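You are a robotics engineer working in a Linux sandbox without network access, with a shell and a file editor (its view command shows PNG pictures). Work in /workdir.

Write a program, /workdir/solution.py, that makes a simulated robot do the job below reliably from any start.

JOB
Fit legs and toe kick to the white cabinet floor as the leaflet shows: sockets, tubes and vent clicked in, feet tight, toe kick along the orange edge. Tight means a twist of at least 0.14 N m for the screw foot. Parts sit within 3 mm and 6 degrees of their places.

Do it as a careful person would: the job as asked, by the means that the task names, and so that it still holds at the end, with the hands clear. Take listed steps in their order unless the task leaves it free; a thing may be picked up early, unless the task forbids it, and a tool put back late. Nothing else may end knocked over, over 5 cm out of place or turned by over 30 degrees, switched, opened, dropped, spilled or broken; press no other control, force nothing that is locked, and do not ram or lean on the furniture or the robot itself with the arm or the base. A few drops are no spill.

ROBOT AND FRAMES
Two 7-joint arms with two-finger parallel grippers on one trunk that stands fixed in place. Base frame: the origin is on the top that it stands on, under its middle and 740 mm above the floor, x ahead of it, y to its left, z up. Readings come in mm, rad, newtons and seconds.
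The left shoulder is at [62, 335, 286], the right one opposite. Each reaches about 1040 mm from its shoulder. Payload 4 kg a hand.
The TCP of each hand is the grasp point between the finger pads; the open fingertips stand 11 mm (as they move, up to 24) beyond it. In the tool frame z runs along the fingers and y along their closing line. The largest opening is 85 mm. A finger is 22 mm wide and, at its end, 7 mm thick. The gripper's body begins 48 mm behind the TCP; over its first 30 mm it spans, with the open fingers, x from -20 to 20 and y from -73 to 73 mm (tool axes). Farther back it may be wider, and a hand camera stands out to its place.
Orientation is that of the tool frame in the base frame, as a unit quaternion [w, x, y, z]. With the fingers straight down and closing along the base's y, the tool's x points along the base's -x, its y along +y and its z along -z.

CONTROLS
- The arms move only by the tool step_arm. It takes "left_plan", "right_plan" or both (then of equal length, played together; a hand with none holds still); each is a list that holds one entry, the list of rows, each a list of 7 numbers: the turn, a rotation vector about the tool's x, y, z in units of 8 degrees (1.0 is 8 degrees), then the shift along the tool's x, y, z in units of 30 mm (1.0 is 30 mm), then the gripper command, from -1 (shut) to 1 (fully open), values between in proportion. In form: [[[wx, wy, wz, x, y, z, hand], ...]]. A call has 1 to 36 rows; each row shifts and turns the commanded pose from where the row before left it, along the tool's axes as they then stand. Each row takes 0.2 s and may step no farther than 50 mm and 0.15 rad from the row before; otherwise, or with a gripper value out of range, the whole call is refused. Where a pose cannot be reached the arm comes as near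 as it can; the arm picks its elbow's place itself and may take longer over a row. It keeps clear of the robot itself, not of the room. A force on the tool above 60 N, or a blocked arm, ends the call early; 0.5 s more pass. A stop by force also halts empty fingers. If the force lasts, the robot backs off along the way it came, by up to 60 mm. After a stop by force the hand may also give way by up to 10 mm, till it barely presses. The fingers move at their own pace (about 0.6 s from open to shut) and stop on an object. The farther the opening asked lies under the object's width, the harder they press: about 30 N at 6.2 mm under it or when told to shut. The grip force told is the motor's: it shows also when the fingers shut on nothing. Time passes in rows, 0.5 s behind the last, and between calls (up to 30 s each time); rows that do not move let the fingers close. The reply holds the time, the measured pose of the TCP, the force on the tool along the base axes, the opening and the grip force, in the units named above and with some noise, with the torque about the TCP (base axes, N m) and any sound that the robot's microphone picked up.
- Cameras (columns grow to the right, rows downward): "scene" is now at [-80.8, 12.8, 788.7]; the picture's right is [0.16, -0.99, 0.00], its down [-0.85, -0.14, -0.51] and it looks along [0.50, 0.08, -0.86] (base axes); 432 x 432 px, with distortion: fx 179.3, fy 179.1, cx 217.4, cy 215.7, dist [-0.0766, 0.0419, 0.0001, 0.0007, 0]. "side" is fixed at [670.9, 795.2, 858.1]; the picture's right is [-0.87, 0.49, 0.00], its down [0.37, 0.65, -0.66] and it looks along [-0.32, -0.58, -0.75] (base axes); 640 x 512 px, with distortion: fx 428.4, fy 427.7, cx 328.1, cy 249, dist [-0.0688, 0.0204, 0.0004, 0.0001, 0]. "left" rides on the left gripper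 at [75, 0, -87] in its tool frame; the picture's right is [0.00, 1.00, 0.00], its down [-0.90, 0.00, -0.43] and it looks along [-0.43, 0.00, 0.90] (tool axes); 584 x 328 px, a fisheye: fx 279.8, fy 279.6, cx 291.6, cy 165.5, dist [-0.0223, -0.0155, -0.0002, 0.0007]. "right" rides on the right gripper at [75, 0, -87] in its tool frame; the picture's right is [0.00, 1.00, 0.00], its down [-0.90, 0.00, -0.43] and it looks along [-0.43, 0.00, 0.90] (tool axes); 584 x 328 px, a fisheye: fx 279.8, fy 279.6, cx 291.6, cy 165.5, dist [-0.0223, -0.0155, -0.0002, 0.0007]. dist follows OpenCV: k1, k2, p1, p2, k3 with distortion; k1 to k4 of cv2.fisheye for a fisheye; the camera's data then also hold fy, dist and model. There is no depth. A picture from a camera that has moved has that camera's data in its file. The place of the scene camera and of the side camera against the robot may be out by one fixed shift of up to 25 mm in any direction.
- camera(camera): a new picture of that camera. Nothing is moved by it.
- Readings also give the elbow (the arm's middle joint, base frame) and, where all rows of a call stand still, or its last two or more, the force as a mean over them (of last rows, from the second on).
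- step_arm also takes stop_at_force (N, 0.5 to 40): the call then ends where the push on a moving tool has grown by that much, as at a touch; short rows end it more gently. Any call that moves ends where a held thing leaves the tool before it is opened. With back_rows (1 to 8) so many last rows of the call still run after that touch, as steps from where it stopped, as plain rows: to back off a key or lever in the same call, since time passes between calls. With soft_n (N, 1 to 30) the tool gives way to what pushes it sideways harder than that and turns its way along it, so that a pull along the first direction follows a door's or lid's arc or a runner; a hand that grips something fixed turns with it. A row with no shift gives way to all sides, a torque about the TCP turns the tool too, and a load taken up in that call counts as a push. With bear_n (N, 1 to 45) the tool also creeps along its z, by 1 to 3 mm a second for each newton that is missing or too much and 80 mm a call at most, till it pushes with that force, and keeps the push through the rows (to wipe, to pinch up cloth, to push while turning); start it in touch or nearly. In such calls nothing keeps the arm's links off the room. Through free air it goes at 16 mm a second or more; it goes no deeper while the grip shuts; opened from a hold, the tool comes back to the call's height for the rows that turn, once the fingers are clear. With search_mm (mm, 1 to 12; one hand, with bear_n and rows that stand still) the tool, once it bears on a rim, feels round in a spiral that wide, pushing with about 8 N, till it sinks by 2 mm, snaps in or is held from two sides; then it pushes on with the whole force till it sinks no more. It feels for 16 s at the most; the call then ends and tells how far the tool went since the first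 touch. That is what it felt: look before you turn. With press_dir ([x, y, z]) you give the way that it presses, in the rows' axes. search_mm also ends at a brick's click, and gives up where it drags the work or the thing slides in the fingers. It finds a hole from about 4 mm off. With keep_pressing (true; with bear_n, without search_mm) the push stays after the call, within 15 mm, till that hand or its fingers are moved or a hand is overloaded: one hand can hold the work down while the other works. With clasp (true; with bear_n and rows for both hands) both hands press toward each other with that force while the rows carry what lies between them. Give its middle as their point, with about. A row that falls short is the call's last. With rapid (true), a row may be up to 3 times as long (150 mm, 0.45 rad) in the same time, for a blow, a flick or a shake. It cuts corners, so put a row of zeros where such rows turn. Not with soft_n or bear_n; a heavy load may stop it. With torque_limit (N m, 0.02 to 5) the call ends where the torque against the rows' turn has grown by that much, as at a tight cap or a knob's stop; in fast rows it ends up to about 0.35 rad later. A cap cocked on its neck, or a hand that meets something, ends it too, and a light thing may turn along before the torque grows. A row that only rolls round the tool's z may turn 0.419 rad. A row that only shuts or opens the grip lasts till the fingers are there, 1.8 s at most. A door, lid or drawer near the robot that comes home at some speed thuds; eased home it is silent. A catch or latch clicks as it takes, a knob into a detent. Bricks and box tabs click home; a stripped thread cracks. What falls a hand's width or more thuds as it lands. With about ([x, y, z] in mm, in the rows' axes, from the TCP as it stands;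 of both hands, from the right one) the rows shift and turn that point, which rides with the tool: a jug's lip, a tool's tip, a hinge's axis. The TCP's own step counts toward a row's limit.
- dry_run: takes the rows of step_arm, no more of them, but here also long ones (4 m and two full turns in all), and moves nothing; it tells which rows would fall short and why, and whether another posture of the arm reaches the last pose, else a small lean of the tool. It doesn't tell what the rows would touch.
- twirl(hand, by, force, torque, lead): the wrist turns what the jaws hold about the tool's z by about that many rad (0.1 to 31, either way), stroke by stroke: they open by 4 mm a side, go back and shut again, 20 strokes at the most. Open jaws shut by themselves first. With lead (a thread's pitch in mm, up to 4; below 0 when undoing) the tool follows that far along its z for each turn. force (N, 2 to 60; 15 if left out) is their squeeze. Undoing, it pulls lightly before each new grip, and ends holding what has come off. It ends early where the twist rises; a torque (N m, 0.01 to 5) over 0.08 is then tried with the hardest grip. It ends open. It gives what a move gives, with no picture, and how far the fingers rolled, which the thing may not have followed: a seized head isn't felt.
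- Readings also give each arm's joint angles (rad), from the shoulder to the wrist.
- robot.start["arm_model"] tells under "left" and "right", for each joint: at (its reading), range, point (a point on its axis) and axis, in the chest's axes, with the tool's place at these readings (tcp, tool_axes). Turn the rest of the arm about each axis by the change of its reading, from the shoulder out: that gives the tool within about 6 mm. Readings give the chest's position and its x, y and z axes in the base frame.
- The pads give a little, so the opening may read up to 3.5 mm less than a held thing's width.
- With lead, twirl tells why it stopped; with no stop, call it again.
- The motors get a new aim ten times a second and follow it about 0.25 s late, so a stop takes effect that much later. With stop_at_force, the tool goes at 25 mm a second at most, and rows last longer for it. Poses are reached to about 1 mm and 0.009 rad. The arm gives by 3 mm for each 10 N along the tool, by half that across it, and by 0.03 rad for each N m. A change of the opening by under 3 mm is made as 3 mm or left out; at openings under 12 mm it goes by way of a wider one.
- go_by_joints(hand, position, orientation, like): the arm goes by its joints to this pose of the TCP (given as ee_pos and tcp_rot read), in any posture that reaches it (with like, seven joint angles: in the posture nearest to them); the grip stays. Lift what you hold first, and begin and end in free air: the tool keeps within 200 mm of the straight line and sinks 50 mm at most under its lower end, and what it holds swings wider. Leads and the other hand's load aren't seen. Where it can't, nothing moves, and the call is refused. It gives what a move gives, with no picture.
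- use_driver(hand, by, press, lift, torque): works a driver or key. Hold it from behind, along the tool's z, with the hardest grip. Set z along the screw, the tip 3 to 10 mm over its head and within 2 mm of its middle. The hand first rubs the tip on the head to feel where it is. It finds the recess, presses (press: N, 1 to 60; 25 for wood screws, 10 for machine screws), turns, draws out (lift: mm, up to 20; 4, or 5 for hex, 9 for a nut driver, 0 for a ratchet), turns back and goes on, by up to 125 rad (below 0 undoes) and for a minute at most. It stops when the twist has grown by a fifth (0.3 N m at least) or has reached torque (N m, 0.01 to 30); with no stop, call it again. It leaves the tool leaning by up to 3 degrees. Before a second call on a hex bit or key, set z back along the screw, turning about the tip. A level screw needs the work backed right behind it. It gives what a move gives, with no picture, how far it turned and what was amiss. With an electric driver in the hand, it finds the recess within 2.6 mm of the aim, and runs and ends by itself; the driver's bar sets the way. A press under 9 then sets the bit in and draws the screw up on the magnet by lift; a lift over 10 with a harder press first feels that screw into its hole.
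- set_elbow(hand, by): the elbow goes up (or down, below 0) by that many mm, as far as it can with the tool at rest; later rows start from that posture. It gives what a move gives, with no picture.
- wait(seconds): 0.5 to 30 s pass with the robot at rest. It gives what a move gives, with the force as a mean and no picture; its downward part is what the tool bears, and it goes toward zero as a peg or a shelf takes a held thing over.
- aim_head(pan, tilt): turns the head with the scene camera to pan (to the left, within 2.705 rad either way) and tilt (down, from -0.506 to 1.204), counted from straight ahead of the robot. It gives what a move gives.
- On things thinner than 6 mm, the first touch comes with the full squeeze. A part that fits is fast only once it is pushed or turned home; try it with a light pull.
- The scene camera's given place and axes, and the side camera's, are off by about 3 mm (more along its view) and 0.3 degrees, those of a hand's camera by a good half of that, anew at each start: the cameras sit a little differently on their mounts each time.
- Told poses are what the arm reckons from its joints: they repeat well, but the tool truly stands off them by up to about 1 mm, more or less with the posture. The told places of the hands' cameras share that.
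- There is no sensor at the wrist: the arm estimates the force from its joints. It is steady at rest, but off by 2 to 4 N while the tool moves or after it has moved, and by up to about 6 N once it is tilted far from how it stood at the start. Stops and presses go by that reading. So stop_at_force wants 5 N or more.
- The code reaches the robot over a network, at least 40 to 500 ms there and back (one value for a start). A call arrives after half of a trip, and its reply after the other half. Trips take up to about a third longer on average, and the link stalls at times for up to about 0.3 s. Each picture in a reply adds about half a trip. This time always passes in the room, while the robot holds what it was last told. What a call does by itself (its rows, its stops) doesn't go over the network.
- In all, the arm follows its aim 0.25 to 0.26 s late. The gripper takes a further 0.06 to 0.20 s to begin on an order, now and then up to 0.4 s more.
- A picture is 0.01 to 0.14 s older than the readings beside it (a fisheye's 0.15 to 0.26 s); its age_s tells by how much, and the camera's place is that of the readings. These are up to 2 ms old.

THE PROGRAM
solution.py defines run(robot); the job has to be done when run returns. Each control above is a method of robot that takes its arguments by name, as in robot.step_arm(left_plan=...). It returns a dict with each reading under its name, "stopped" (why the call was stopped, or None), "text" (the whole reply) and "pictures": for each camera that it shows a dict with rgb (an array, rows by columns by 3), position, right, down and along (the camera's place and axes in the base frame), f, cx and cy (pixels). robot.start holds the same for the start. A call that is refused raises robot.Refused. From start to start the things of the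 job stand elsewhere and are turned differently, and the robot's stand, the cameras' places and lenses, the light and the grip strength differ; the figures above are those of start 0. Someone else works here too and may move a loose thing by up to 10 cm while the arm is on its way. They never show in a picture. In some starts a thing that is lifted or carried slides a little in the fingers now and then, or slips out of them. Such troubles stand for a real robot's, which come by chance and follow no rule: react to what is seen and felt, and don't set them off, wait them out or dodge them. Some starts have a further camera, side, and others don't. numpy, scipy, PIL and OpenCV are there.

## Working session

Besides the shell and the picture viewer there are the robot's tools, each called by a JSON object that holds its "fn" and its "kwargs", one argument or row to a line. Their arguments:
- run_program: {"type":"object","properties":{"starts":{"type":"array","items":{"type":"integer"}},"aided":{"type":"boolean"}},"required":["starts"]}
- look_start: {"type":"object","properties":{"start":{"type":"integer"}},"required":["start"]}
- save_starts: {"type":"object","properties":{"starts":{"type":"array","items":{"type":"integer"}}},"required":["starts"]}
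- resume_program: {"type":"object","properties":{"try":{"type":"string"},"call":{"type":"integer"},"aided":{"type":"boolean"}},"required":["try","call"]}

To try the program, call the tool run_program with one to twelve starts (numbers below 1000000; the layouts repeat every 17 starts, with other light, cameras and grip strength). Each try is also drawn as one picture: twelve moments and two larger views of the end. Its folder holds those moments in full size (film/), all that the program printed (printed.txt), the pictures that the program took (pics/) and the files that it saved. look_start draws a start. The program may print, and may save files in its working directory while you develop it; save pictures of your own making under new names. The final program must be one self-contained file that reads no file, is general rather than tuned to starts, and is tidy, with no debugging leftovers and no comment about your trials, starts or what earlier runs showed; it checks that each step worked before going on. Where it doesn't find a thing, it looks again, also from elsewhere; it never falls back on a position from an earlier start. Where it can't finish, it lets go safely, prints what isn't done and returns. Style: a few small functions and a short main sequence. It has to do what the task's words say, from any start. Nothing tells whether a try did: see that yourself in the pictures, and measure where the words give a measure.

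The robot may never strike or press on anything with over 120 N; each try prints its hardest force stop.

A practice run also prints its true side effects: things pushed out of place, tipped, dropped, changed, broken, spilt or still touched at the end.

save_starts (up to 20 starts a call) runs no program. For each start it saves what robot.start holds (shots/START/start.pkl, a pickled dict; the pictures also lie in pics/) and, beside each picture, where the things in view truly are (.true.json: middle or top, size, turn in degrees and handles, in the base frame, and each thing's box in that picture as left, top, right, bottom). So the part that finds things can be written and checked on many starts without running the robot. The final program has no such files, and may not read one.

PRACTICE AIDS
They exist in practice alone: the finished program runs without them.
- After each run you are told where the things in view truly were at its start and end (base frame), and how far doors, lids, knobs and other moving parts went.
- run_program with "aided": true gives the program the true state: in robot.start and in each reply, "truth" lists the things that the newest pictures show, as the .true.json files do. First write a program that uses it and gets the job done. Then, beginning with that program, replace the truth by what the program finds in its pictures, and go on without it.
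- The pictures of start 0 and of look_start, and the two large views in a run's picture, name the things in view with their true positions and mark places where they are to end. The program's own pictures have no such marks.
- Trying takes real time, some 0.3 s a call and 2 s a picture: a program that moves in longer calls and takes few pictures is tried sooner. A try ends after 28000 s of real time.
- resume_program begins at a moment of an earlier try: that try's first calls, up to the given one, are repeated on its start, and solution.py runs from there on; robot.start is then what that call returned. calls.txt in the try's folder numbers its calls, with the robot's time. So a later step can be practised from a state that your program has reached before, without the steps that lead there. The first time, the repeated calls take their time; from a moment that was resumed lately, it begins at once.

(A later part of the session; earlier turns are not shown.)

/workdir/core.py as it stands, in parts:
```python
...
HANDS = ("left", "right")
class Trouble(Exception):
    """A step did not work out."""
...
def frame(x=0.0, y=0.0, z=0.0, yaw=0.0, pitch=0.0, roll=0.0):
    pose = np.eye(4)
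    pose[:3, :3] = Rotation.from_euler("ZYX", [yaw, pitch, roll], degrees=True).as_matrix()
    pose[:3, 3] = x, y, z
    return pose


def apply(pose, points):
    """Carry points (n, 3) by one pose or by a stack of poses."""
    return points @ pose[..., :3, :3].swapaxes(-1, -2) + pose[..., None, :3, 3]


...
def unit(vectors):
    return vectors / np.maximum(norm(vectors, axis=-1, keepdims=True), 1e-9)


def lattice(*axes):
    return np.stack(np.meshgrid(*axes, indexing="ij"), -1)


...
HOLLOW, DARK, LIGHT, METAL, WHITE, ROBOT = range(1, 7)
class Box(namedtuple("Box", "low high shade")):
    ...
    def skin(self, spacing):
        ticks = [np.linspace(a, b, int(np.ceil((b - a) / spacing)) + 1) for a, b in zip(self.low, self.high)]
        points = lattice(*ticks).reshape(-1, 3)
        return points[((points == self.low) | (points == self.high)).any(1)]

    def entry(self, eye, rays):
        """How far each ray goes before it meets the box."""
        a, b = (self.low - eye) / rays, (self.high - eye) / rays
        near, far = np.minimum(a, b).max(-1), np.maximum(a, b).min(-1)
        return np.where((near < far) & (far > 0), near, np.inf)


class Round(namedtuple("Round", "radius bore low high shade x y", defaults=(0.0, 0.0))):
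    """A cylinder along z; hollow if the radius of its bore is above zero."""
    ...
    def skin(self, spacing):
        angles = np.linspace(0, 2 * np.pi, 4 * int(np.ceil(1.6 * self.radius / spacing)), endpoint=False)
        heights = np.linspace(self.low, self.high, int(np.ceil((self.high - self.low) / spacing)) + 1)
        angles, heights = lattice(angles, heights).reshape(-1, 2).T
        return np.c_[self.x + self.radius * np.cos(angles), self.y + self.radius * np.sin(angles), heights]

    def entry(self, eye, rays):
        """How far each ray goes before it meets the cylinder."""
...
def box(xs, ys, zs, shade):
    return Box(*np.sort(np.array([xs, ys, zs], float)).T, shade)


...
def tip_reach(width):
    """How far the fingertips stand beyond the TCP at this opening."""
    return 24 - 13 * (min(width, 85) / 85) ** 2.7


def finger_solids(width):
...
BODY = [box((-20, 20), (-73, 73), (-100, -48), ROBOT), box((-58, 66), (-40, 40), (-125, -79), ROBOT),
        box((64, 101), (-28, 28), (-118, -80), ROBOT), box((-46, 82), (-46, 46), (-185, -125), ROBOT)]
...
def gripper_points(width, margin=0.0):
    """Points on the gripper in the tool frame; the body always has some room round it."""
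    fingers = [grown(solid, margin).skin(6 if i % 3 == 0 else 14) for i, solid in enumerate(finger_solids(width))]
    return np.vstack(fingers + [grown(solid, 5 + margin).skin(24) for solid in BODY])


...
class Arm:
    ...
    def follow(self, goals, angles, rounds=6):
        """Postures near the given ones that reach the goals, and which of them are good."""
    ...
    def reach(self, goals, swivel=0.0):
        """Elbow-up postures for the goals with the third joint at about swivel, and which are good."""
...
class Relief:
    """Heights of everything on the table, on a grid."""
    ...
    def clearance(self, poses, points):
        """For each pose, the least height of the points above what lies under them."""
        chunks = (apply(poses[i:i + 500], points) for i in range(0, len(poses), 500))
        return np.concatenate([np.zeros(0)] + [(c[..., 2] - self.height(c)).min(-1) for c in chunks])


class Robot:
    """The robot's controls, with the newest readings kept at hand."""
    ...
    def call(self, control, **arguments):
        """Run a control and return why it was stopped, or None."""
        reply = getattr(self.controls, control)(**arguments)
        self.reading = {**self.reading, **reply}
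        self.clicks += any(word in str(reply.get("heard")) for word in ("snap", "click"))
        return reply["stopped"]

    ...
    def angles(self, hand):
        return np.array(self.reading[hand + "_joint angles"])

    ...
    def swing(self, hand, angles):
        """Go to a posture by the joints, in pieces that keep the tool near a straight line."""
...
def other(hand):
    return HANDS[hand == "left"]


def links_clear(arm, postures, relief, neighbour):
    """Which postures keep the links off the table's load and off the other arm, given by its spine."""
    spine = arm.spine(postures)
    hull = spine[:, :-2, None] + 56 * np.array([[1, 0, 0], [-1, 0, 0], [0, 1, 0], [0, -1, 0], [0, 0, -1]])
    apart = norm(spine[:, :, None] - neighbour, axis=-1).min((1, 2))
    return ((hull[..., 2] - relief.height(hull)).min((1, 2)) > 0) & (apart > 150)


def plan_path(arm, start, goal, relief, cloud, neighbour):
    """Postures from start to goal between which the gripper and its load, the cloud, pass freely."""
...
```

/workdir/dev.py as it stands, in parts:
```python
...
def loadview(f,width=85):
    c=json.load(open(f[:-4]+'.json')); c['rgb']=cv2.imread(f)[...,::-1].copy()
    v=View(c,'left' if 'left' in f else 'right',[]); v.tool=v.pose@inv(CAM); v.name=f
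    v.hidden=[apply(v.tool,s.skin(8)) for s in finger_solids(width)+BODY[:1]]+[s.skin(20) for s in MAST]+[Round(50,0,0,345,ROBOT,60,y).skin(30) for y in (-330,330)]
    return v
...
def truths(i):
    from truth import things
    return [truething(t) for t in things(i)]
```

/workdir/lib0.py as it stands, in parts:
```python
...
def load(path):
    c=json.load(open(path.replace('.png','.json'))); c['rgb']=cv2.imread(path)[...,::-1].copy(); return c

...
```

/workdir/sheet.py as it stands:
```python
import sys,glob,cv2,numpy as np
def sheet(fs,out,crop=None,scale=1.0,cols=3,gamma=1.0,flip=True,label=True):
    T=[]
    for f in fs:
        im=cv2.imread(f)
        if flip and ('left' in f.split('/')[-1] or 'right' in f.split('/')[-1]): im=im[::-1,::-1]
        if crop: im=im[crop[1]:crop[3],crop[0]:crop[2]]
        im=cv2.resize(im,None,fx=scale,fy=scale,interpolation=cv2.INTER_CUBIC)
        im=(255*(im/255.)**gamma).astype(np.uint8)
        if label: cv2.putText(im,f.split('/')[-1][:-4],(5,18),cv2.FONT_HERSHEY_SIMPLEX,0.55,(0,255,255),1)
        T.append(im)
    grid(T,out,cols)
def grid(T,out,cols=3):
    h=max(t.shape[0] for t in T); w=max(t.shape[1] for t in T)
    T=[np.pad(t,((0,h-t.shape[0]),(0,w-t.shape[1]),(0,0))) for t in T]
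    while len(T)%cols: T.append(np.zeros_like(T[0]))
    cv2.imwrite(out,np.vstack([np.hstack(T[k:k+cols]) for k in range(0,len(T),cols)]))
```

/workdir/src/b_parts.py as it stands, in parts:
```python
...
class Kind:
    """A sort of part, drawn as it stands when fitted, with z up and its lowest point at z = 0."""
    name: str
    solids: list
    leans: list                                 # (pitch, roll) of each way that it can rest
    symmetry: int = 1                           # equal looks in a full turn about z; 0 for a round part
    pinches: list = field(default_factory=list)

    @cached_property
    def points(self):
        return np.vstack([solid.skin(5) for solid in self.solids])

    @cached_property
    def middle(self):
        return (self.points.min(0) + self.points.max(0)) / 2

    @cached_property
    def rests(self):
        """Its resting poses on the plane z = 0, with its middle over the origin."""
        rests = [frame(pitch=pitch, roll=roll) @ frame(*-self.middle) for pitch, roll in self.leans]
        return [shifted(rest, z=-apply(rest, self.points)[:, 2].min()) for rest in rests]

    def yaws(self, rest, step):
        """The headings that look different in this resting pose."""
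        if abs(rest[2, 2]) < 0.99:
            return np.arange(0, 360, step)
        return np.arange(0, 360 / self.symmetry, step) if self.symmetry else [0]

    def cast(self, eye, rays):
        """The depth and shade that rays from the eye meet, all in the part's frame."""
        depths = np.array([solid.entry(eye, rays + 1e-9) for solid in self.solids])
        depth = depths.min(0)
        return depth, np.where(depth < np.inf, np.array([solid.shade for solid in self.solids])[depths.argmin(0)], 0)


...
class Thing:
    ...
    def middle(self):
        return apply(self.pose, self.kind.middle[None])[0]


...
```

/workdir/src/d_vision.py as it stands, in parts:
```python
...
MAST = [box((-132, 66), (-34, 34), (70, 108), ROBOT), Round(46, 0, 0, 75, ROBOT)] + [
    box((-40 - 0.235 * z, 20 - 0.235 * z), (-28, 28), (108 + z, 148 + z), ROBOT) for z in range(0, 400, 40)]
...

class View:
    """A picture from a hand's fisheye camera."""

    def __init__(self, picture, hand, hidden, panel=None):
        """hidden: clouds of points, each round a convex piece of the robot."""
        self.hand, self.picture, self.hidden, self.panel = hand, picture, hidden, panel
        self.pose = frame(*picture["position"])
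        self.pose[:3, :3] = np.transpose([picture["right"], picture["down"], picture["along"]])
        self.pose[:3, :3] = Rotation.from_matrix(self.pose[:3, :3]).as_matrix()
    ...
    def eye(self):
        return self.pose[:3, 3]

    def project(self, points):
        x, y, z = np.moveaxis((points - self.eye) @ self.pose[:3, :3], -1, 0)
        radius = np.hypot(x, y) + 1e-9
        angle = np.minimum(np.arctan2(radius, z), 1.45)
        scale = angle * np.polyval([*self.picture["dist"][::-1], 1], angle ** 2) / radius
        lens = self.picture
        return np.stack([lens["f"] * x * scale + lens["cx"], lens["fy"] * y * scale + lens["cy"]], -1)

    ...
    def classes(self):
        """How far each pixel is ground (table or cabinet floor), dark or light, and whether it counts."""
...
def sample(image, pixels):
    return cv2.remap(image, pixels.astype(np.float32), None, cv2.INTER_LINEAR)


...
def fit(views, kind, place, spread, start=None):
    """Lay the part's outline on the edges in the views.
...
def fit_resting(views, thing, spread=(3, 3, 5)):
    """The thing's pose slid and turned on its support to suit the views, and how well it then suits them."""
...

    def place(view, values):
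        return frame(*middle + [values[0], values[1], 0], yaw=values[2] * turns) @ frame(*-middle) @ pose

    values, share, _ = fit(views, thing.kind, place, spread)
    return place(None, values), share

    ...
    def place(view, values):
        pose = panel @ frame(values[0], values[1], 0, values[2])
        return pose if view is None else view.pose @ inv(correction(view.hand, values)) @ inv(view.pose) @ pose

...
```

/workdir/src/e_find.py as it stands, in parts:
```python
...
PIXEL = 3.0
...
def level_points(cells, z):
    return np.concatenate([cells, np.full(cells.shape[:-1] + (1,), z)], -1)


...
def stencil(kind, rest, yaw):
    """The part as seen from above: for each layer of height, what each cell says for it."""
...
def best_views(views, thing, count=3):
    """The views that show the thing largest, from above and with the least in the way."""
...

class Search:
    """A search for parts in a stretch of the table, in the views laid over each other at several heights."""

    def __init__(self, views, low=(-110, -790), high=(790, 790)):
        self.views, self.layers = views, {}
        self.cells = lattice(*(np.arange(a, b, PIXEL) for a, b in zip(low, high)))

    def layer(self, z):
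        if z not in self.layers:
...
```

View /workdir/v/a.png

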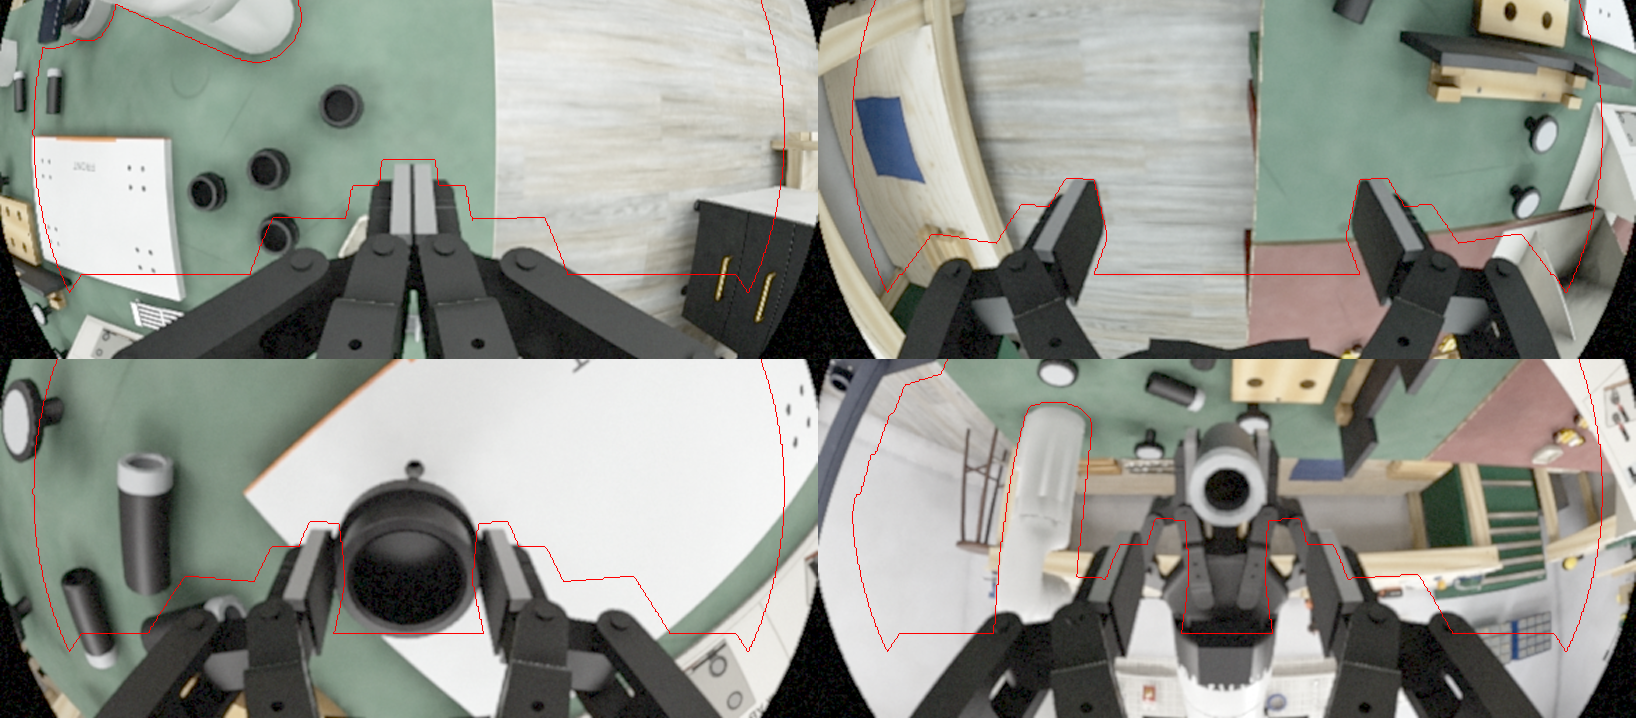

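```bash
cd /workdir/src && python3 - <<'E'
s=open('b_parts.py').read()
a=s.index('SIGNS = ')
s=s[:a]+'''Pinch = namedtuple("Pinch", "pose width cost")      # origin between the pads, y along their closing line; cost of its use


def pinch(z, width, cost=0.0, y=0.0, yaw=0.0, roll=0.0):
    return Pinch(frame(0, y, z, yaw) @ frame(pitch=180) @ frame(roll=roll), width, cost)


SIGNS = list(product((-1, 1), repeat=2))
LEGS = [(59.0 * x, 125.0 * y) for x, y in SIGNS]    # the cabinet floor's x runs from its orange edge to its back
PEGS = [(13.5 * x, 13.5 * y) for x, y in SIGNS]
PANEL_TOP = 18.0

PANEL = Kind("cabinet floor", [box((-113, 113), (-180, 180), (0, PANEL_TOP), WHITE)]
             + [Round(3.7, 0, 17, PANEL_TOP + 0.01, HOLLOW, x + a, y + b) for x, y in LEGS for a, b in PEGS],
             [(0, 0, 0)], 2)
PANEL_FACE = box((-113, 113), (-180, 180), (PANEL_TOP, PANEL_TOP), WHITE).skin(30)
SOCKET = Kind("socket", [Round(24.9, 0, 11, 19.5, DARK), Round(21.2, 17.3, 19.5, 37, DARK),
                         Round(17.3, 0, 19.5, 36.9, HOLLOW)] + [Round(3.1, 0, 0, 11, DARK, *peg) for peg in PEGS],
              [(0, 0, 0), (102, 0, 1), (53, 0, 1), (180, 0, 1)], 0, [pinch(30, 42), pinch(15.5, 49, 2)])
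CLIP = Kind("clip", [Round(29.3, 25, 0, 13.8, LIGHT), box((28.6, 31.4), (-13, 13), (0, 28), LIGHT),
                     box((31.4, 45.5), (-13, 13), (0, 3.7), LIGHT), box((45.5, 48.3), (-13, 13), (0, 22), LIGHT),
                     box((47.2, 50.4), (-13, 13), (22, 28), LIGHT)],
            [(0, 0, 0), (194, 0, 1), (20, 90, 1), (20, -90, 1)], 1,
            [pinch(9, 58.5, abs(yaw) / 150, yaw=yaw) for yaw in range(-45, 46, 15)])
TUBE = Kind("tube", [Round(15.4, 0, 0, 63, DARK), Round(15.7, 11.5, 63, 75, LIGHT), Round(11.5, 0, 63, 74.9, HOLLOW)],
            [(0, 0, 0), (90, 0, 0), (180, 0, 1)], 0, [pinch(46, 31), pinch(60, 31, 0.3), pinch(30, 31, 0.5)])
FOOT = Kind("foot", [Round(9.2, 0, 0, 32, DARK), Round(25.3, 0, 32, 42.5, DARK), Round(19.3, 0, 42.5, 43.4, LIGHT)],
            [(0, 0, 0), (63, 0, 1), (90, 0, 1), (180, 0, 1)], 0, [pinch(37.5, 50.5)])
BOARD = Kind("toe kick", [box((-6, 6), (-175, 175), (0, 50), DARK)]
             + [box((-6, 6), (54.5 * y, 175 * y), (50, 88), DARK) for y in (-1, 1)], [(0, 0, 0)], 2,
             [pinch(38, 12, yaw=90)])
VENT = Kind("vent", [box((-6, 6), (-54.5, 54.5), (0, 36), METAL)]
            + [box((6 * x, 9.5 * x), (48.5 * y, 60.5 * y), (0, 38), METAL) for x, y in SIGNS],
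            [(0, 0, 0), (90, 0, 0), (0, 90, 1), (180, 0, 1)], 2,
            [pinch(22, 12, abs(y) / 30, y, 90) for y in (-30, 0, 30)]
            + [pinch(18, 36, 0.3, y, 90, 90) for y in (-30, 0, 30)])

'''
s=s.replace("leans: list                                 # (pitch, roll) of each way that it can rest","leans: list                                 # (pitch, roll, whether it is unusual) of each way that it can rest").replace("for pitch, roll in self.leans]","for pitch, roll, _ in self.leans]")
s=s.replace('''    def cast(self''','''    @cached_property
    def grasps(self):
        """Tool poses in the part's frame, with the width and cost of each; only the part's looks tell them apart."""
        found = []
        for (origin, width, cost), tilt, side in product(self.pinches, range(-180, 180, 15), (0, 180)):
            if side and not self.symmetry:
                continue
            solids = finger_solids(width + 1.5) + BODY
            for depth in (9, 6.5, 4, 1.5):
                pose = origin @ frame(yaw=side) @ frame(pitch=tilt) @ frame(z=depth - tip_reach(width))
                points = apply(inv(pose), self.points)
                if not any(((points > s.low - [1, 0, 1]) & (points < s.high + [1, 0, 1])).all(1).any() for s in solids):
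                    found.append((pose, width, cost + (9 - depth) / 12))
        return tuple(map(np.array, zip(*found)))

    def cast(self''')
open('b_parts.py','w').write(s)

s=open('e_find.py').read()
a=s.index('class Search:')
s=s[:a]+'''def support_under(panel, points):
    """The height of the table or the cabinet floor under the points."""
    if panel is None:
        return np.zeros(points.shape[:-1])
    return PANEL_TOP * (abs((points[..., :2] - panel[:2, 3]) @ panel[:2, :2]) < (113, 180)).all(-1)


class Search:
    """A search for parts in a stretch of the table, in the views laid over each other at several heights."""

    def __init__(self, views, panel, low=(-100, -790), high=(760, 790)):
        self.views, self.layers = views, {}
        self.cells = lattice(*(np.arange(a, b, PIXEL) for a, b in zip(low, high)))
        self.support = support_under(panel, self.cells)

    def layer(self, z):
        if z not in self.layers:
            points, total = level_points(self.cells, self.support + z), 1e-4
            for view in self.views:
                distance = norm(view.eye - points, axis=-1)
                weight = ((view.eye[2] - points[..., 2]) / distance) ** 6 * (400 / distance) ** 2
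                total = total + weight[..., None] * sample(view.classes, view.project(points))
            self.layers[z] = (total[..., :3] / (total[..., 3:] + 0.02)).astype(np.float32)
        return self.layers[z]

    def scores(self, kind, rest, yaw):
        total = 0
        for z, weights in stencil(kind, rest, yaw).items():
            rows, columns = np.array(weights.shape[:2]) // 2
            layer = cv2.copyMakeBorder(self.layer(z), rows, rows, columns, columns, cv2.BORDER_CONSTANT)
            total = total + cv2.matchTemplate(layer, weights, cv2.TM_CCORR)
        return total

    def find(self, kind, count, barred=False, doubt=0.0):
        """Likely places of the part as (merit, thing), up to count for each resting pose.

        barred: cells to leave out. doubt: what an unusual resting pose loses in merit; None leaves those out.
        """
        large, found = np.ptp(kind.points, axis=0).max() > 200, []
        for rest, (_, _, unusual) in enumerate(kind.leans):
            if unusual and doubt is None:
                continue
            yaws = kind.yaws(kind.rests[rest], 5 if large else 15)
            scores = np.array([self.scores(kind, rest, yaw) for yaw in yaws])
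            best = np.where(barred, -1, scores.max(0))
            for _ in range(count):
                cell = np.unravel_index(best.argmax(), best.shape)
                if best[cell] < 0.25:
                    break
                pose = frame(*self.cells[cell], self.support[cell], yaws[scores[:, cell[0], cell[1]].argmax()])
                thing = Thing(kind, pose @ kind.rests[rest])
                views = best_views(self.views, thing)
                for spread in ((5, 5, 2) if large else (3, 3, 7), (1.5, 1.5, 1.5)):
                    thing.pose, share = fit_resting(views, thing, spread)
                found.append((best[cell] + share - (doubt if unusual else 0), thing))
                best[norm(self.cells - self.cells[cell], axis=-1) < 28] = -1
        return sorted(found, key=lambda entry: -entry[0])


def footprint(thing, cells, margin):
    """Which cells of an even grid lie under the thing, or within the margin of it."""
    size = cells[1, 0, 0] - cells[0, 0, 0]
    mask = np.zeros(cells.shape[:2], np.uint8)
    corners = np.round((apply(thing.pose, thing.kind.points)[:, :2] - cells[0, 0]) / size).astype(np.int32)
    cv2.fillConvexPoly(mask, cv2.convexHull(corners[:, ::-1].copy()), 1)
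    return cv2.dilate(mask, disc(margin / size)) > 0


def disc(radius):
    return cv2.getStructuringElement(cv2.MORPH_ELLIPSE, (2 * round(radius) + 1,) * 2)


def overlap(a, b):
    """Whether two things cannot both be where they are thought to be."""
    def depth(one, two):
        points = apply(inv(two.pose) @ one.pose, np.vstack([one.kind.middle, one.kind.points]))
        return (np.ptp(two.kind.points, axis=0) / 2 - abs(points - two.kind.middle)).min(1).max()
    return norm(a.middle - b.middle) < 220 and max(depth(a, b), depth(b, a)) > 7


def orange_side_first(views, panel):
    """The cabinet floor's pose, turned so that the orange edge lies toward its -x."""
    def orange(x):
        edge = apply(panel, lattice([x - 2, x, x + 2], np.arange(-70, 71, 10), [9, PANEL_TOP]).reshape(1, -1, 3))
        return sum((sample(view.warmth * view.free, view.project(edge)) > 0.8).sum() for view in views)
    return panel if orange(-113) >= orange(113) else panel @ frame(yaw=180)


def bare_cells(views, panel):
    """Which cells of the relief some view shows as bare table or cabinet floor."""
    cells = Relief.cells()
    points = level_points(cells, support_under(panel, cells) + 2)
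    bare = np.zeros(Relief.SHAPE, bool)
    for view in views:
        steep = unit(view.eye - points)[..., 2] > 0.6
        bare |= steep & (sample(view.classes[..., 0].copy(), view.project(points)) > 0.6)
    return bare

'''
s=s.replace("np.full(cells.shape[:-1] + (1,), z)","(z + 0 * cells[..., 0])[..., None]")
open('e_find.py','w').write(s)

s=open('d_vision.py').read()
s=s.replace('''    def place(view, values):
        return frame(*middle + [values[0], values[1], 0], yaw=values[2] * turns) @ frame(*-middle) @ pose

    values, share, _ = fit(views, thing.kind, place, spread)
''','''    def place(view, values):
        return frame(*middle + values[[0, 1, 3]], yaw=values[2] * turns) @ frame(*-middle) @ pose

    values, share, _ = fit(views, thing.kind, place, [*spread, 3 if thing.kind is BOARD else 1e-3])
''')
s=s.replace('''class View:''','''def robot_clouds(robot):
    """Clouds of points, each round a convex piece of the robot."""
    clouds = [solid.skin(20) for solid in MAST]
    ball = 56 * unit(box((-1, 1), (-1, 1), (-1, 1), ROBOT).skin(1))
    for hand, arm in robot.arms.items():
        clouds += [apply(robot.pose(hand), cloud) for cloud in finger_clouds(robot.width(hand))]
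        clouds.append(Round(50, 0, 0, arm.shoulder[2] + 55, ROBOT, *arm.points[0, :2]).skin(30))
        spine = np.vstack([arm.shoulder, arm.spine(robot.angles(hand))[:-3]])
        clouds += [np.vstack([a + ball, b + ball]) for a, b in zip(spine, spine[1:])]
    return clouds


def finger_clouds(width):
    clouds = [solid.skin(8) for solid in finger_solids(width)]
    for i, side in ((2, -1), (5, 1)):
        clouds[i] = np.vstack([clouds[i] - [0, 0, 7], box((-18, 18), (20 * side, 72 * side), (-90, -66), ROBOT).skin(8)])
    return clouds + [box((-36, 36), (-40, 40), (-100, -82), ROBOT).skin(8)]


class View:''')
open('d_vision.py','w').write(s)
E
cat > f_plan.py <<'E'

# ---------------------------------------------------------------- choosing grasps

HOVER = 70.0


def opening_for(width):
    return min(85.0, width + 14)


def hover_over(tools):
    """The poses from which the tool comes down, with the part staying between the pads."""
    across = tools[..., :3, 1]
    hovers = tools.copy()
    hovers[..., :3, 3] += HOVER * unit(np.array([0, 0, 1]) - across * across[..., 2:])
    return hovers


def postures_for(arm, tools, relief, neighbour):
    """For each tool pose, a posture at the hover from which the arm can come down, and its cost (inf if none)."""
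    postures, costs = np.zeros((len(tools), 7)), np.full(len(tools), np.inf)
    for swivel in (0.0, 0.7, -0.7, 1.3, -1.3):
        todo = np.flatnonzero(np.isinf(costs) & (norm(tools[:, :3, 3] - 310 * tools[:, :3, 2] - arm.shoulder, axis=1) < 735))
        if not len(todo):
            break
        low, good = arm.reach(tools[todo], swivel)
        if not good.any():
            continue
        todo, low = todo[good], low[good]
        high, good = arm.follow(hover_over(tools[todo]), low, 4)
        good &= (abs(high - low).max(1) < 0.9) & links_clear(arm, low, relief, neighbour)
        good &= links_clear(arm, high, relief, neighbour)
        room = np.minimum(*(np.minimum(q - arm.limits[:, 0], arm.limits[:, 1] - q).min(1) for q in (low, high)))
        strain = 0.3 * abs(swivel) + 3 * np.maximum(0.3 - room, 0) + 2 * np.maximum(0.6 - low[:, 3], 0)
        postures[todo[good]], costs[todo[good]] = high[good], strain[good]
    return postures, costs


def tool_costs(tools, widths, relief):
    """What speaks against these tool poses round a resting part: leaning and tight room; inf if they don't fit."""
    costs = np.full(len(tools), np.inf)
    lean, roll = np.arccos(np.clip(-tools[:, 2, 2], -1, 1)), abs(tools[:, 2, 1])
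    for width in np.unique(widths):
        todo = np.flatnonzero((widths == width) & (lean < 1.35) & (roll < 0.52))
        cloud = np.vstack([gripper_points(opening_for(width)), finger_solids(width)[0].skin(8),
                           finger_solids(width)[3].skin(8)])
        for points in (cloud[::9], cloud):
            todo = todo[relief.clearance(tools[todo], points) > 0.8]
        todo = todo[relief.clearance(hover_over(tools[todo]), cloud[::3]) > 10]
        roomy = gripper_points(opening_for(width), 6.0)
        roomy = roomy[roomy[:, 2] < tip_reach(width) - 12]
        tight = relief.clearance(tools[todo], roomy) < 0
        costs[todo] = 0.8 * lean[todo] ** 2 + 2 * roll[todo] + 0.6 * tight
    return costs


Options = namedtuple("Options", "costs tools postures")     # each by pose, grasp and spin


def options(kind, poses, relief, arms, grasps=None):
    """For each hand: what it costs to hold the part at each pose by each grasp, at each spin about its axis.

    arms: for each hand, its arm and the spine of the other one.
    """
    holds, widths, _ = grasps or kind.grasps
    spins = np.array([frame(yaw=yaw) for yaw in np.arange(0, 360, 360 / (kind.symmetry or 24))])
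    tools = np.array(poses)[:, None, None] @ spins @ holds[:, None]
    flat = tools.reshape(-1, 4, 4)
    common = tool_costs(flat, np.broadcast_to(widths[:, None], tools.shape[:3]).ravel(), relief)
    fitting, found = np.isfinite(common), {}
    for hand, (arm, neighbour) in arms.items():
        costs, postures = common.copy(), np.zeros((len(flat), 7))
        postures[fitting], strain = postures_for(arm, flat[fitting], relief, neighbour)
        costs[fitting] += strain
        found[hand] = Options(costs.reshape(tools.shape[:3]), tools, postures.reshape(*tools.shape[:3], 7))
    return found


def may_fit_with(kind, holds, widths):
    """Which grasps will do for fitting the part, not just for moving it."""
    upright = -holds[:, 2, 2]
    if kind is SOCKET:      # the camera has to see the pegs
        sight = unit(apply(holds, np.array([[75.0, 0, -87]]))[:, 0])
        return (widths < 45) & (upright > 0.6) & (sight[:, 2] < 0.87)
    if kind is FOOT:        # the wrist has to turn it
        return upright > 0.995
    if kind is VENT:
        return (widths < 20) & (abs(holds[:, 1, 3]) < 12) & (upright > 0.85)
    return upright > {TUBE: 0.45, CLIP: 0.8, BOARD: 0.9}[kind]

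E
cat > g_job.py <<'E'

# ---------------------------------------------------------------- the workplace

CAMERA = frame(75, 0, -87, pitch=-25.4)     # about where a hand's camera sits in the tool frame; it looks along z
COUNTS = {BOARD: 1, SOCKET: 4, CLIP: 2, TUBE: 4, FOOT: 4, VENT: 1}
SURVEY = {"left": [(570, 170), (330, 170), (90, 170), (90, 510), (330, 510), (570, 510)],
          "right": [(90, -510), (330, -510), (570, -510), (570, -170), (330, -170), (90, -170)]}


class Workplace:
    """What is known of the table, and the moves that keep clear of all that is on it."""

    def __init__(self, controls):
        self.robot = Robot(controls)
        self.corrections = {hand: np.eye(4) for hand in HANDS}
        self.panel = None
        self.loose = []
        self.fitted = []        # (kind, pose in the cabinet floor's frame)
        cells = Relief.cells()
        self.fixed = np.where((abs(cells[..., 1]) < 30) & (cells[..., 0] < 22), 900, 0).astype(np.float32)
        for arm in self.robot.arms.values():
            self.fixed[norm(cells - arm.points[0, :2], axis=-1) < 49] = arm.shoulder[2] + 55
        self.fixed = Relief(self.fixed, [Thing(Kind("mast", MAST[:2], []), np.eye(4))]).heights
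        self.clutter = np.where(cells[..., 0] > 470, 295, 110).astype(np.float32)
        self.parks = {hand: arm.reach(frame(*arm.shoulder[:2] * [3, 1.8], 340, pitch=180)[None])[0][0]
                      for hand, arm in self.robot.arms.items()}

    def fitted_things(self):
        return [Thing(kind, self.panel @ pose) for kind, pose in self.fitted]

    def relief(self, without=None):
        things = [] if self.panel is None else [Thing(PANEL, self.panel), *self.fitted_things(), *self.loose]
        return Relief(np.maximum(self.fixed, self.clutter), [thing for thing in things if thing is not without])

    def arms(self, hands=HANDS):
        """Each arm, with the spine of the other one when that is parked."""
        arms = self.robot.arms
        return {hand: (arms[hand], arms[other(hand)].spine(self.parks[other(hand)])) for hand in hands}

    def travel(self, hand, posture, load=None):
        """Take the hand to the posture along a free path. load: points of what it holds, in the tool frame."""
        robot = self.robot
        cloud = gripper_points(round(robot.width(hand)), 6.0)
        cloud = cloud if load is None else np.vstack([cloud, load])
        neighbour = robot.arms[other(hand)].spine(robot.angles(other(hand)))
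        path = plan_path(robot.arms[hand], robot.angles(hand), posture, self.relief(), cloud, neighbour)
        if path is None:
            raise Trouble("no free way for the arm")
        for waypoint in path:
            stopped = robot.swing(hand, waypoint)
            if stopped:
                raise Trouble(f"the arm stopped on its way: {stopped}")

    def park(self, hand):
        posture = np.r_[self.parks[hand][:6], np.clip(self.robot.angles(hand)[6], -2.8, 2.8)]
        arm = self.robot.arms[hand]
        if norm(arm.spine(posture) - arm.spine(self.robot.angles(hand)), axis=1).max() > 60:
            self.travel(hand, posture)

    def look(self, hand):
        robot = self.robot
        robot.call("wait", seconds=0.5)
        robot.call("camera", camera=hand)
        view = View(robot.reading["pictures"][hand], hand, robot_clouds(robot), self.panel)
        view.pose = view.pose @ self.corrections[hand]
        return view

    def look_from(self, hand, tools, penalties=0.0):
        """A view from the nearest of these tool poses that the hand can take, or None."""
        robot, relief = self.robot, self.relief()
        arm, neighbour = robot.arms[hand], robot.arms[other(hand)].spine(robot.angles(other(hand)))
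        postures, good = arm.reach(tools)
        good &= links_clear(arm, postures, relief, neighbour) & (relief.clearance(tools, gripper_points(85, 6.0)) > 15)
        if not good.any():
            return None
        self.travel(hand, postures[np.where(good, abs(postures - robot.angles(hand)).max(1) + penalties, np.inf).argmin()])
        return self.look(hand)

    def look_down(self, hand, x, y, height):
        """A view of the table from straight above, with the picture's long side across it if possible."""
        yaws, tilts, rises = lattice(np.arange(0, 360, 20), (8, -8), (0, 35, 70)).reshape(-1, 3).T
        tools = np.array([frame(x, y, height + rise, yaw, 180 + tilt) @ inv(CAMERA)
                          for yaw, tilt, rise in zip(yaws, tilts, rises)])
        return self.look_from(hand, tools, 2 * abs(np.sin(np.radians(yaws))) + (tilts < 0) + rises / 30)

E
cd /workdir && sed -i 's/v.hidden=\[apply(v.tool,s.skin(8)) for s in finger_solids(width)+BODY\[:1\]\]/v.hidden=[apply(v.tool,c) for c in finger_clouds(width)]/' dev.py && cat > t_plan.py <<'E'
from dev import *
import time
for k in (SOCKET,CLIP,TUBE,FOOT,BOARD,VENT):
    t=time.time(); G=k.grasps; print(k.name,len(G[0]),may_fit_with(k,*G[:2]).sum(),'%.1f'%(time.time()-t),end='; ')
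print()
class C: pass
SEAT={SOCKET:7,CLIP:18,TUBE:26.5,FOOT:85,BOARD:22,VENT:72}
def places(k):
    if k is CLIP: return [frame(x,y,18,180) for x,y in LEGS[:2]]
    if k in (BOARD,VENT): return [frame(-97.5,0,SEAT[k])]
    return [frame(x,y,SEAT[k]) for x,y in LEGS]
for i in range(17):
    c=C(); c.start=pickle.load(open(f'shots/{i}/start.pkl','rb')); W=Workplace(c); T=truths(i)
    W.panel=[t for t in T if t.kind is PANEL][0].pose; W.loose=[t for t in T if t.kind is not PANEL]
    b=[t for t in T if t.kind is BOARD][0].middle; X0=515 if abs(b[0]-465)>3 else 465; cells=Relief.cells(); x,y=cells[...,0],cells[...,1]
    W.clutter=np.where((y>b[1]+160)&(y<b[1]+620),np.clip((x-X0-15)*1.8,0,300),0).astype(np.float32)
    W.clutter[(abs(x-X0+115)<65)&(abs(y-b[1]+15)<75)|(abs(x-X0)<25)&(abs(y-b[1])<135)]=30
    out=[]; t0=time.time()
    for k in (SOCKET,CLIP,TUBE,FOOT,BOARD):
        R=W.relief(); O=options(k,[W.panel@p for p in places(k)],R,W.arms()); ok=may_fit_with(k,*k.grasps[:2])
        fin={h:np.where(ok,O[h].costs.min(2),np.inf) for h in HANDS}
        s=k.name[0].upper()+':'+''.join('%s'%('b' if all(np.isfinite(fin[h][j]).any() for h in HANDS) else 'l' if np.isfinite(fin['left'][j]).any() else 'r' if np.isfinite(fin['right'][j]).any() else '!') for j in range(len(places(k))))
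        for t in [t for t in W.loose if t.kind is k]:
            P=options(k,[t.pose],W.relief(t),W.arms()); pk={h:P[h].costs.min(2)[0]+k.grasps[2] for h in HANDS}
            d=min((pk[h]+fin[h].min(0)).min() for h in HANDS); a=min(pk[h].min() for h in HANDS)
            s+=' %.1f'%d if np.isfinite(d) else ' (%.1f)'%a if np.isfinite(a) else ' NONE(%d,%d)'%tuple(t.middle[:2])
        W.loose=[t for t in W.loose if t.kind is not k]; W.fitted+=[(k,p) for p in places(k)]; out.append(s)
    print(i,' | '.join(out),'%.0fs'%(time.time()-t0))
E
python3 t_plan.py
```

```text
socket 112 7 0.0; clip 1032 236 0.3; tube 286 108 0.1; foot 96 4 0.0; toe kick 66 24 0.2; vent 572 40 0.3; 
0 S:bbbb 1.3 0.0 0.3 0.3 | C:bb 0.2 0.2 | T:bbbb (0.0) 1.1 1.7 NONE(311,-140) | F:bbbl 0.0 (0.1) 0.2 0.0 | T:b 0.0 6s
1 S:bbbb 1.0 0.3 0.9 0.4 | C:bb 0.4 0.3 | T:bbbb 2.9 2.2 1.1 2.3 | F:brbb 0.6 0.0 0.0 0.0 | T:b 0.0 6s
2 S:bbbb 0.0 0.2 0.0 0.3 | C:bb 0.2 0.5 | T:bbbb 3.1 1.6 1.1 NONE(577,-142) | F:bbbb (0.3) 0.2 0.0 0.2 | T:b 0.0 6s
3 S:bbbb 0.0 0.0 0.0 0.0 | C:bb 0.2 0.2 | T:bbbb (0.7) 1.1 1.3 0.1 | F:bbrb 1.1 0.0 0.0 0.0 | T:b 0.4 6s
4 S:bbbb 1.4 0.3 0.5 0.0 | C:bb 0.6 0.3 | T:bbbb (0.1) 1.3 3.2 NONE(424,-250) | F:brbb 0.0 0.2 0.8 0.0 | T:b 0.0 6s
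5 S:bbbb 0.5 1.2 0.0 0.0 | C:bb 0.2 0.2 | T:bbbb (0.0) 1.1 1.7 1.1 | F:bbbb 0.0 (0.1) NONE(567,-135) 0.0 | T:b 0.0 6s
6 S:bbbb 0.5 0.2 0.0 0.3 | C:bb 0.2 0.4 | T:bbbb NONE(58,-408) (0.2) 3.6 3.5 | F:bbbb 0.0 0.0 0.0 0.0 | T:b 0.2 6s
7 S:bbbb 0.0 0.3 0.0 | C:bb 0.2 0.2 | T:bbbb (0.1) 1.1 1.7 2.0 | F:bbbb 0.0 0.0 0.0 0.0 | T:b 0.0 7s
8 S:bbbb 0.0 0.0 0.0 0.0 | C:bb 0.2 0.3 | T:bbbb 1.2 (2.7) 1.1 1.3 | F:bbbb 0.5 0.4 0.0 (1.3) | T:b 0.2 6s
9 S:bbbb 1.3 0.9 0.5 0.3 | C:bb 0.2 0.2 | T:bbbb (0.5) 1.1 1.2 3.8 | F:bbbl 0.0 0.0 0.0 0.0 | T:b 0.0 5s
10 S:bbbb 0.3 0.9 0.6 0.3 | C:bb 0.2 0.5 | T:bbbb 1.7 2.4 1.2 1.0 | F:bbbb 0.0 (0.1) 0.2 0.2 | T:b 0.2 6s
11 S:bbbb 0.9 0.0 0.3 0.3 | C:bb 0.2 0.3 | T:bbbb 1.5 1.9 2.0 (0.5) | F:bbbb 0.2 0.4 0.0 0.0 | T:b 0.0 6s
12 S:bbbb 0.0 0.3 0.0 0.0 | C:bb 0.6 0.2 | T:bbbb 1.5 1.0 1.8 1.1 | F:bbbb 0.0 0.0 0.0 0.2 | T:b 0.0 7s
13 S:bbbb 1.3 0.4 0.3 0.3 | C:bb 0.4 0.8 | T:bbbb 1.6 NONE(120,23) 1.1 (0.1) | F:brbb (0.1) 0.0 0.2 0.0 | T:b 0.0 6s
14 S:bbbb 0.2 0.0 0.4 0.3 | C:bb 0.2 0.2 | T:bbbb 1.1 2.5 1.9 1.1 | F:bbbb 0.0 0.0 0.2 0.0 | T:b 0.0 6s
15 S:bbbb 0.5 0.0 0.0 0.0 | C:bb 0.5 0.2 | T:bbbb 1.1 1.3 2.7 2.4 | F:bbbb 0.2 0.8 0.2 0.0 | T:b 0.1 7s
16 S:bbbb 0.0 0.0 0.0 0.0 | C:bb 0.2 0.2 | T:bbbb 2.6 1.4 1.3 1.5 | F:lbrb 0.5 0.0 0.0 (1.3) | T:b 0.8 6s
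```

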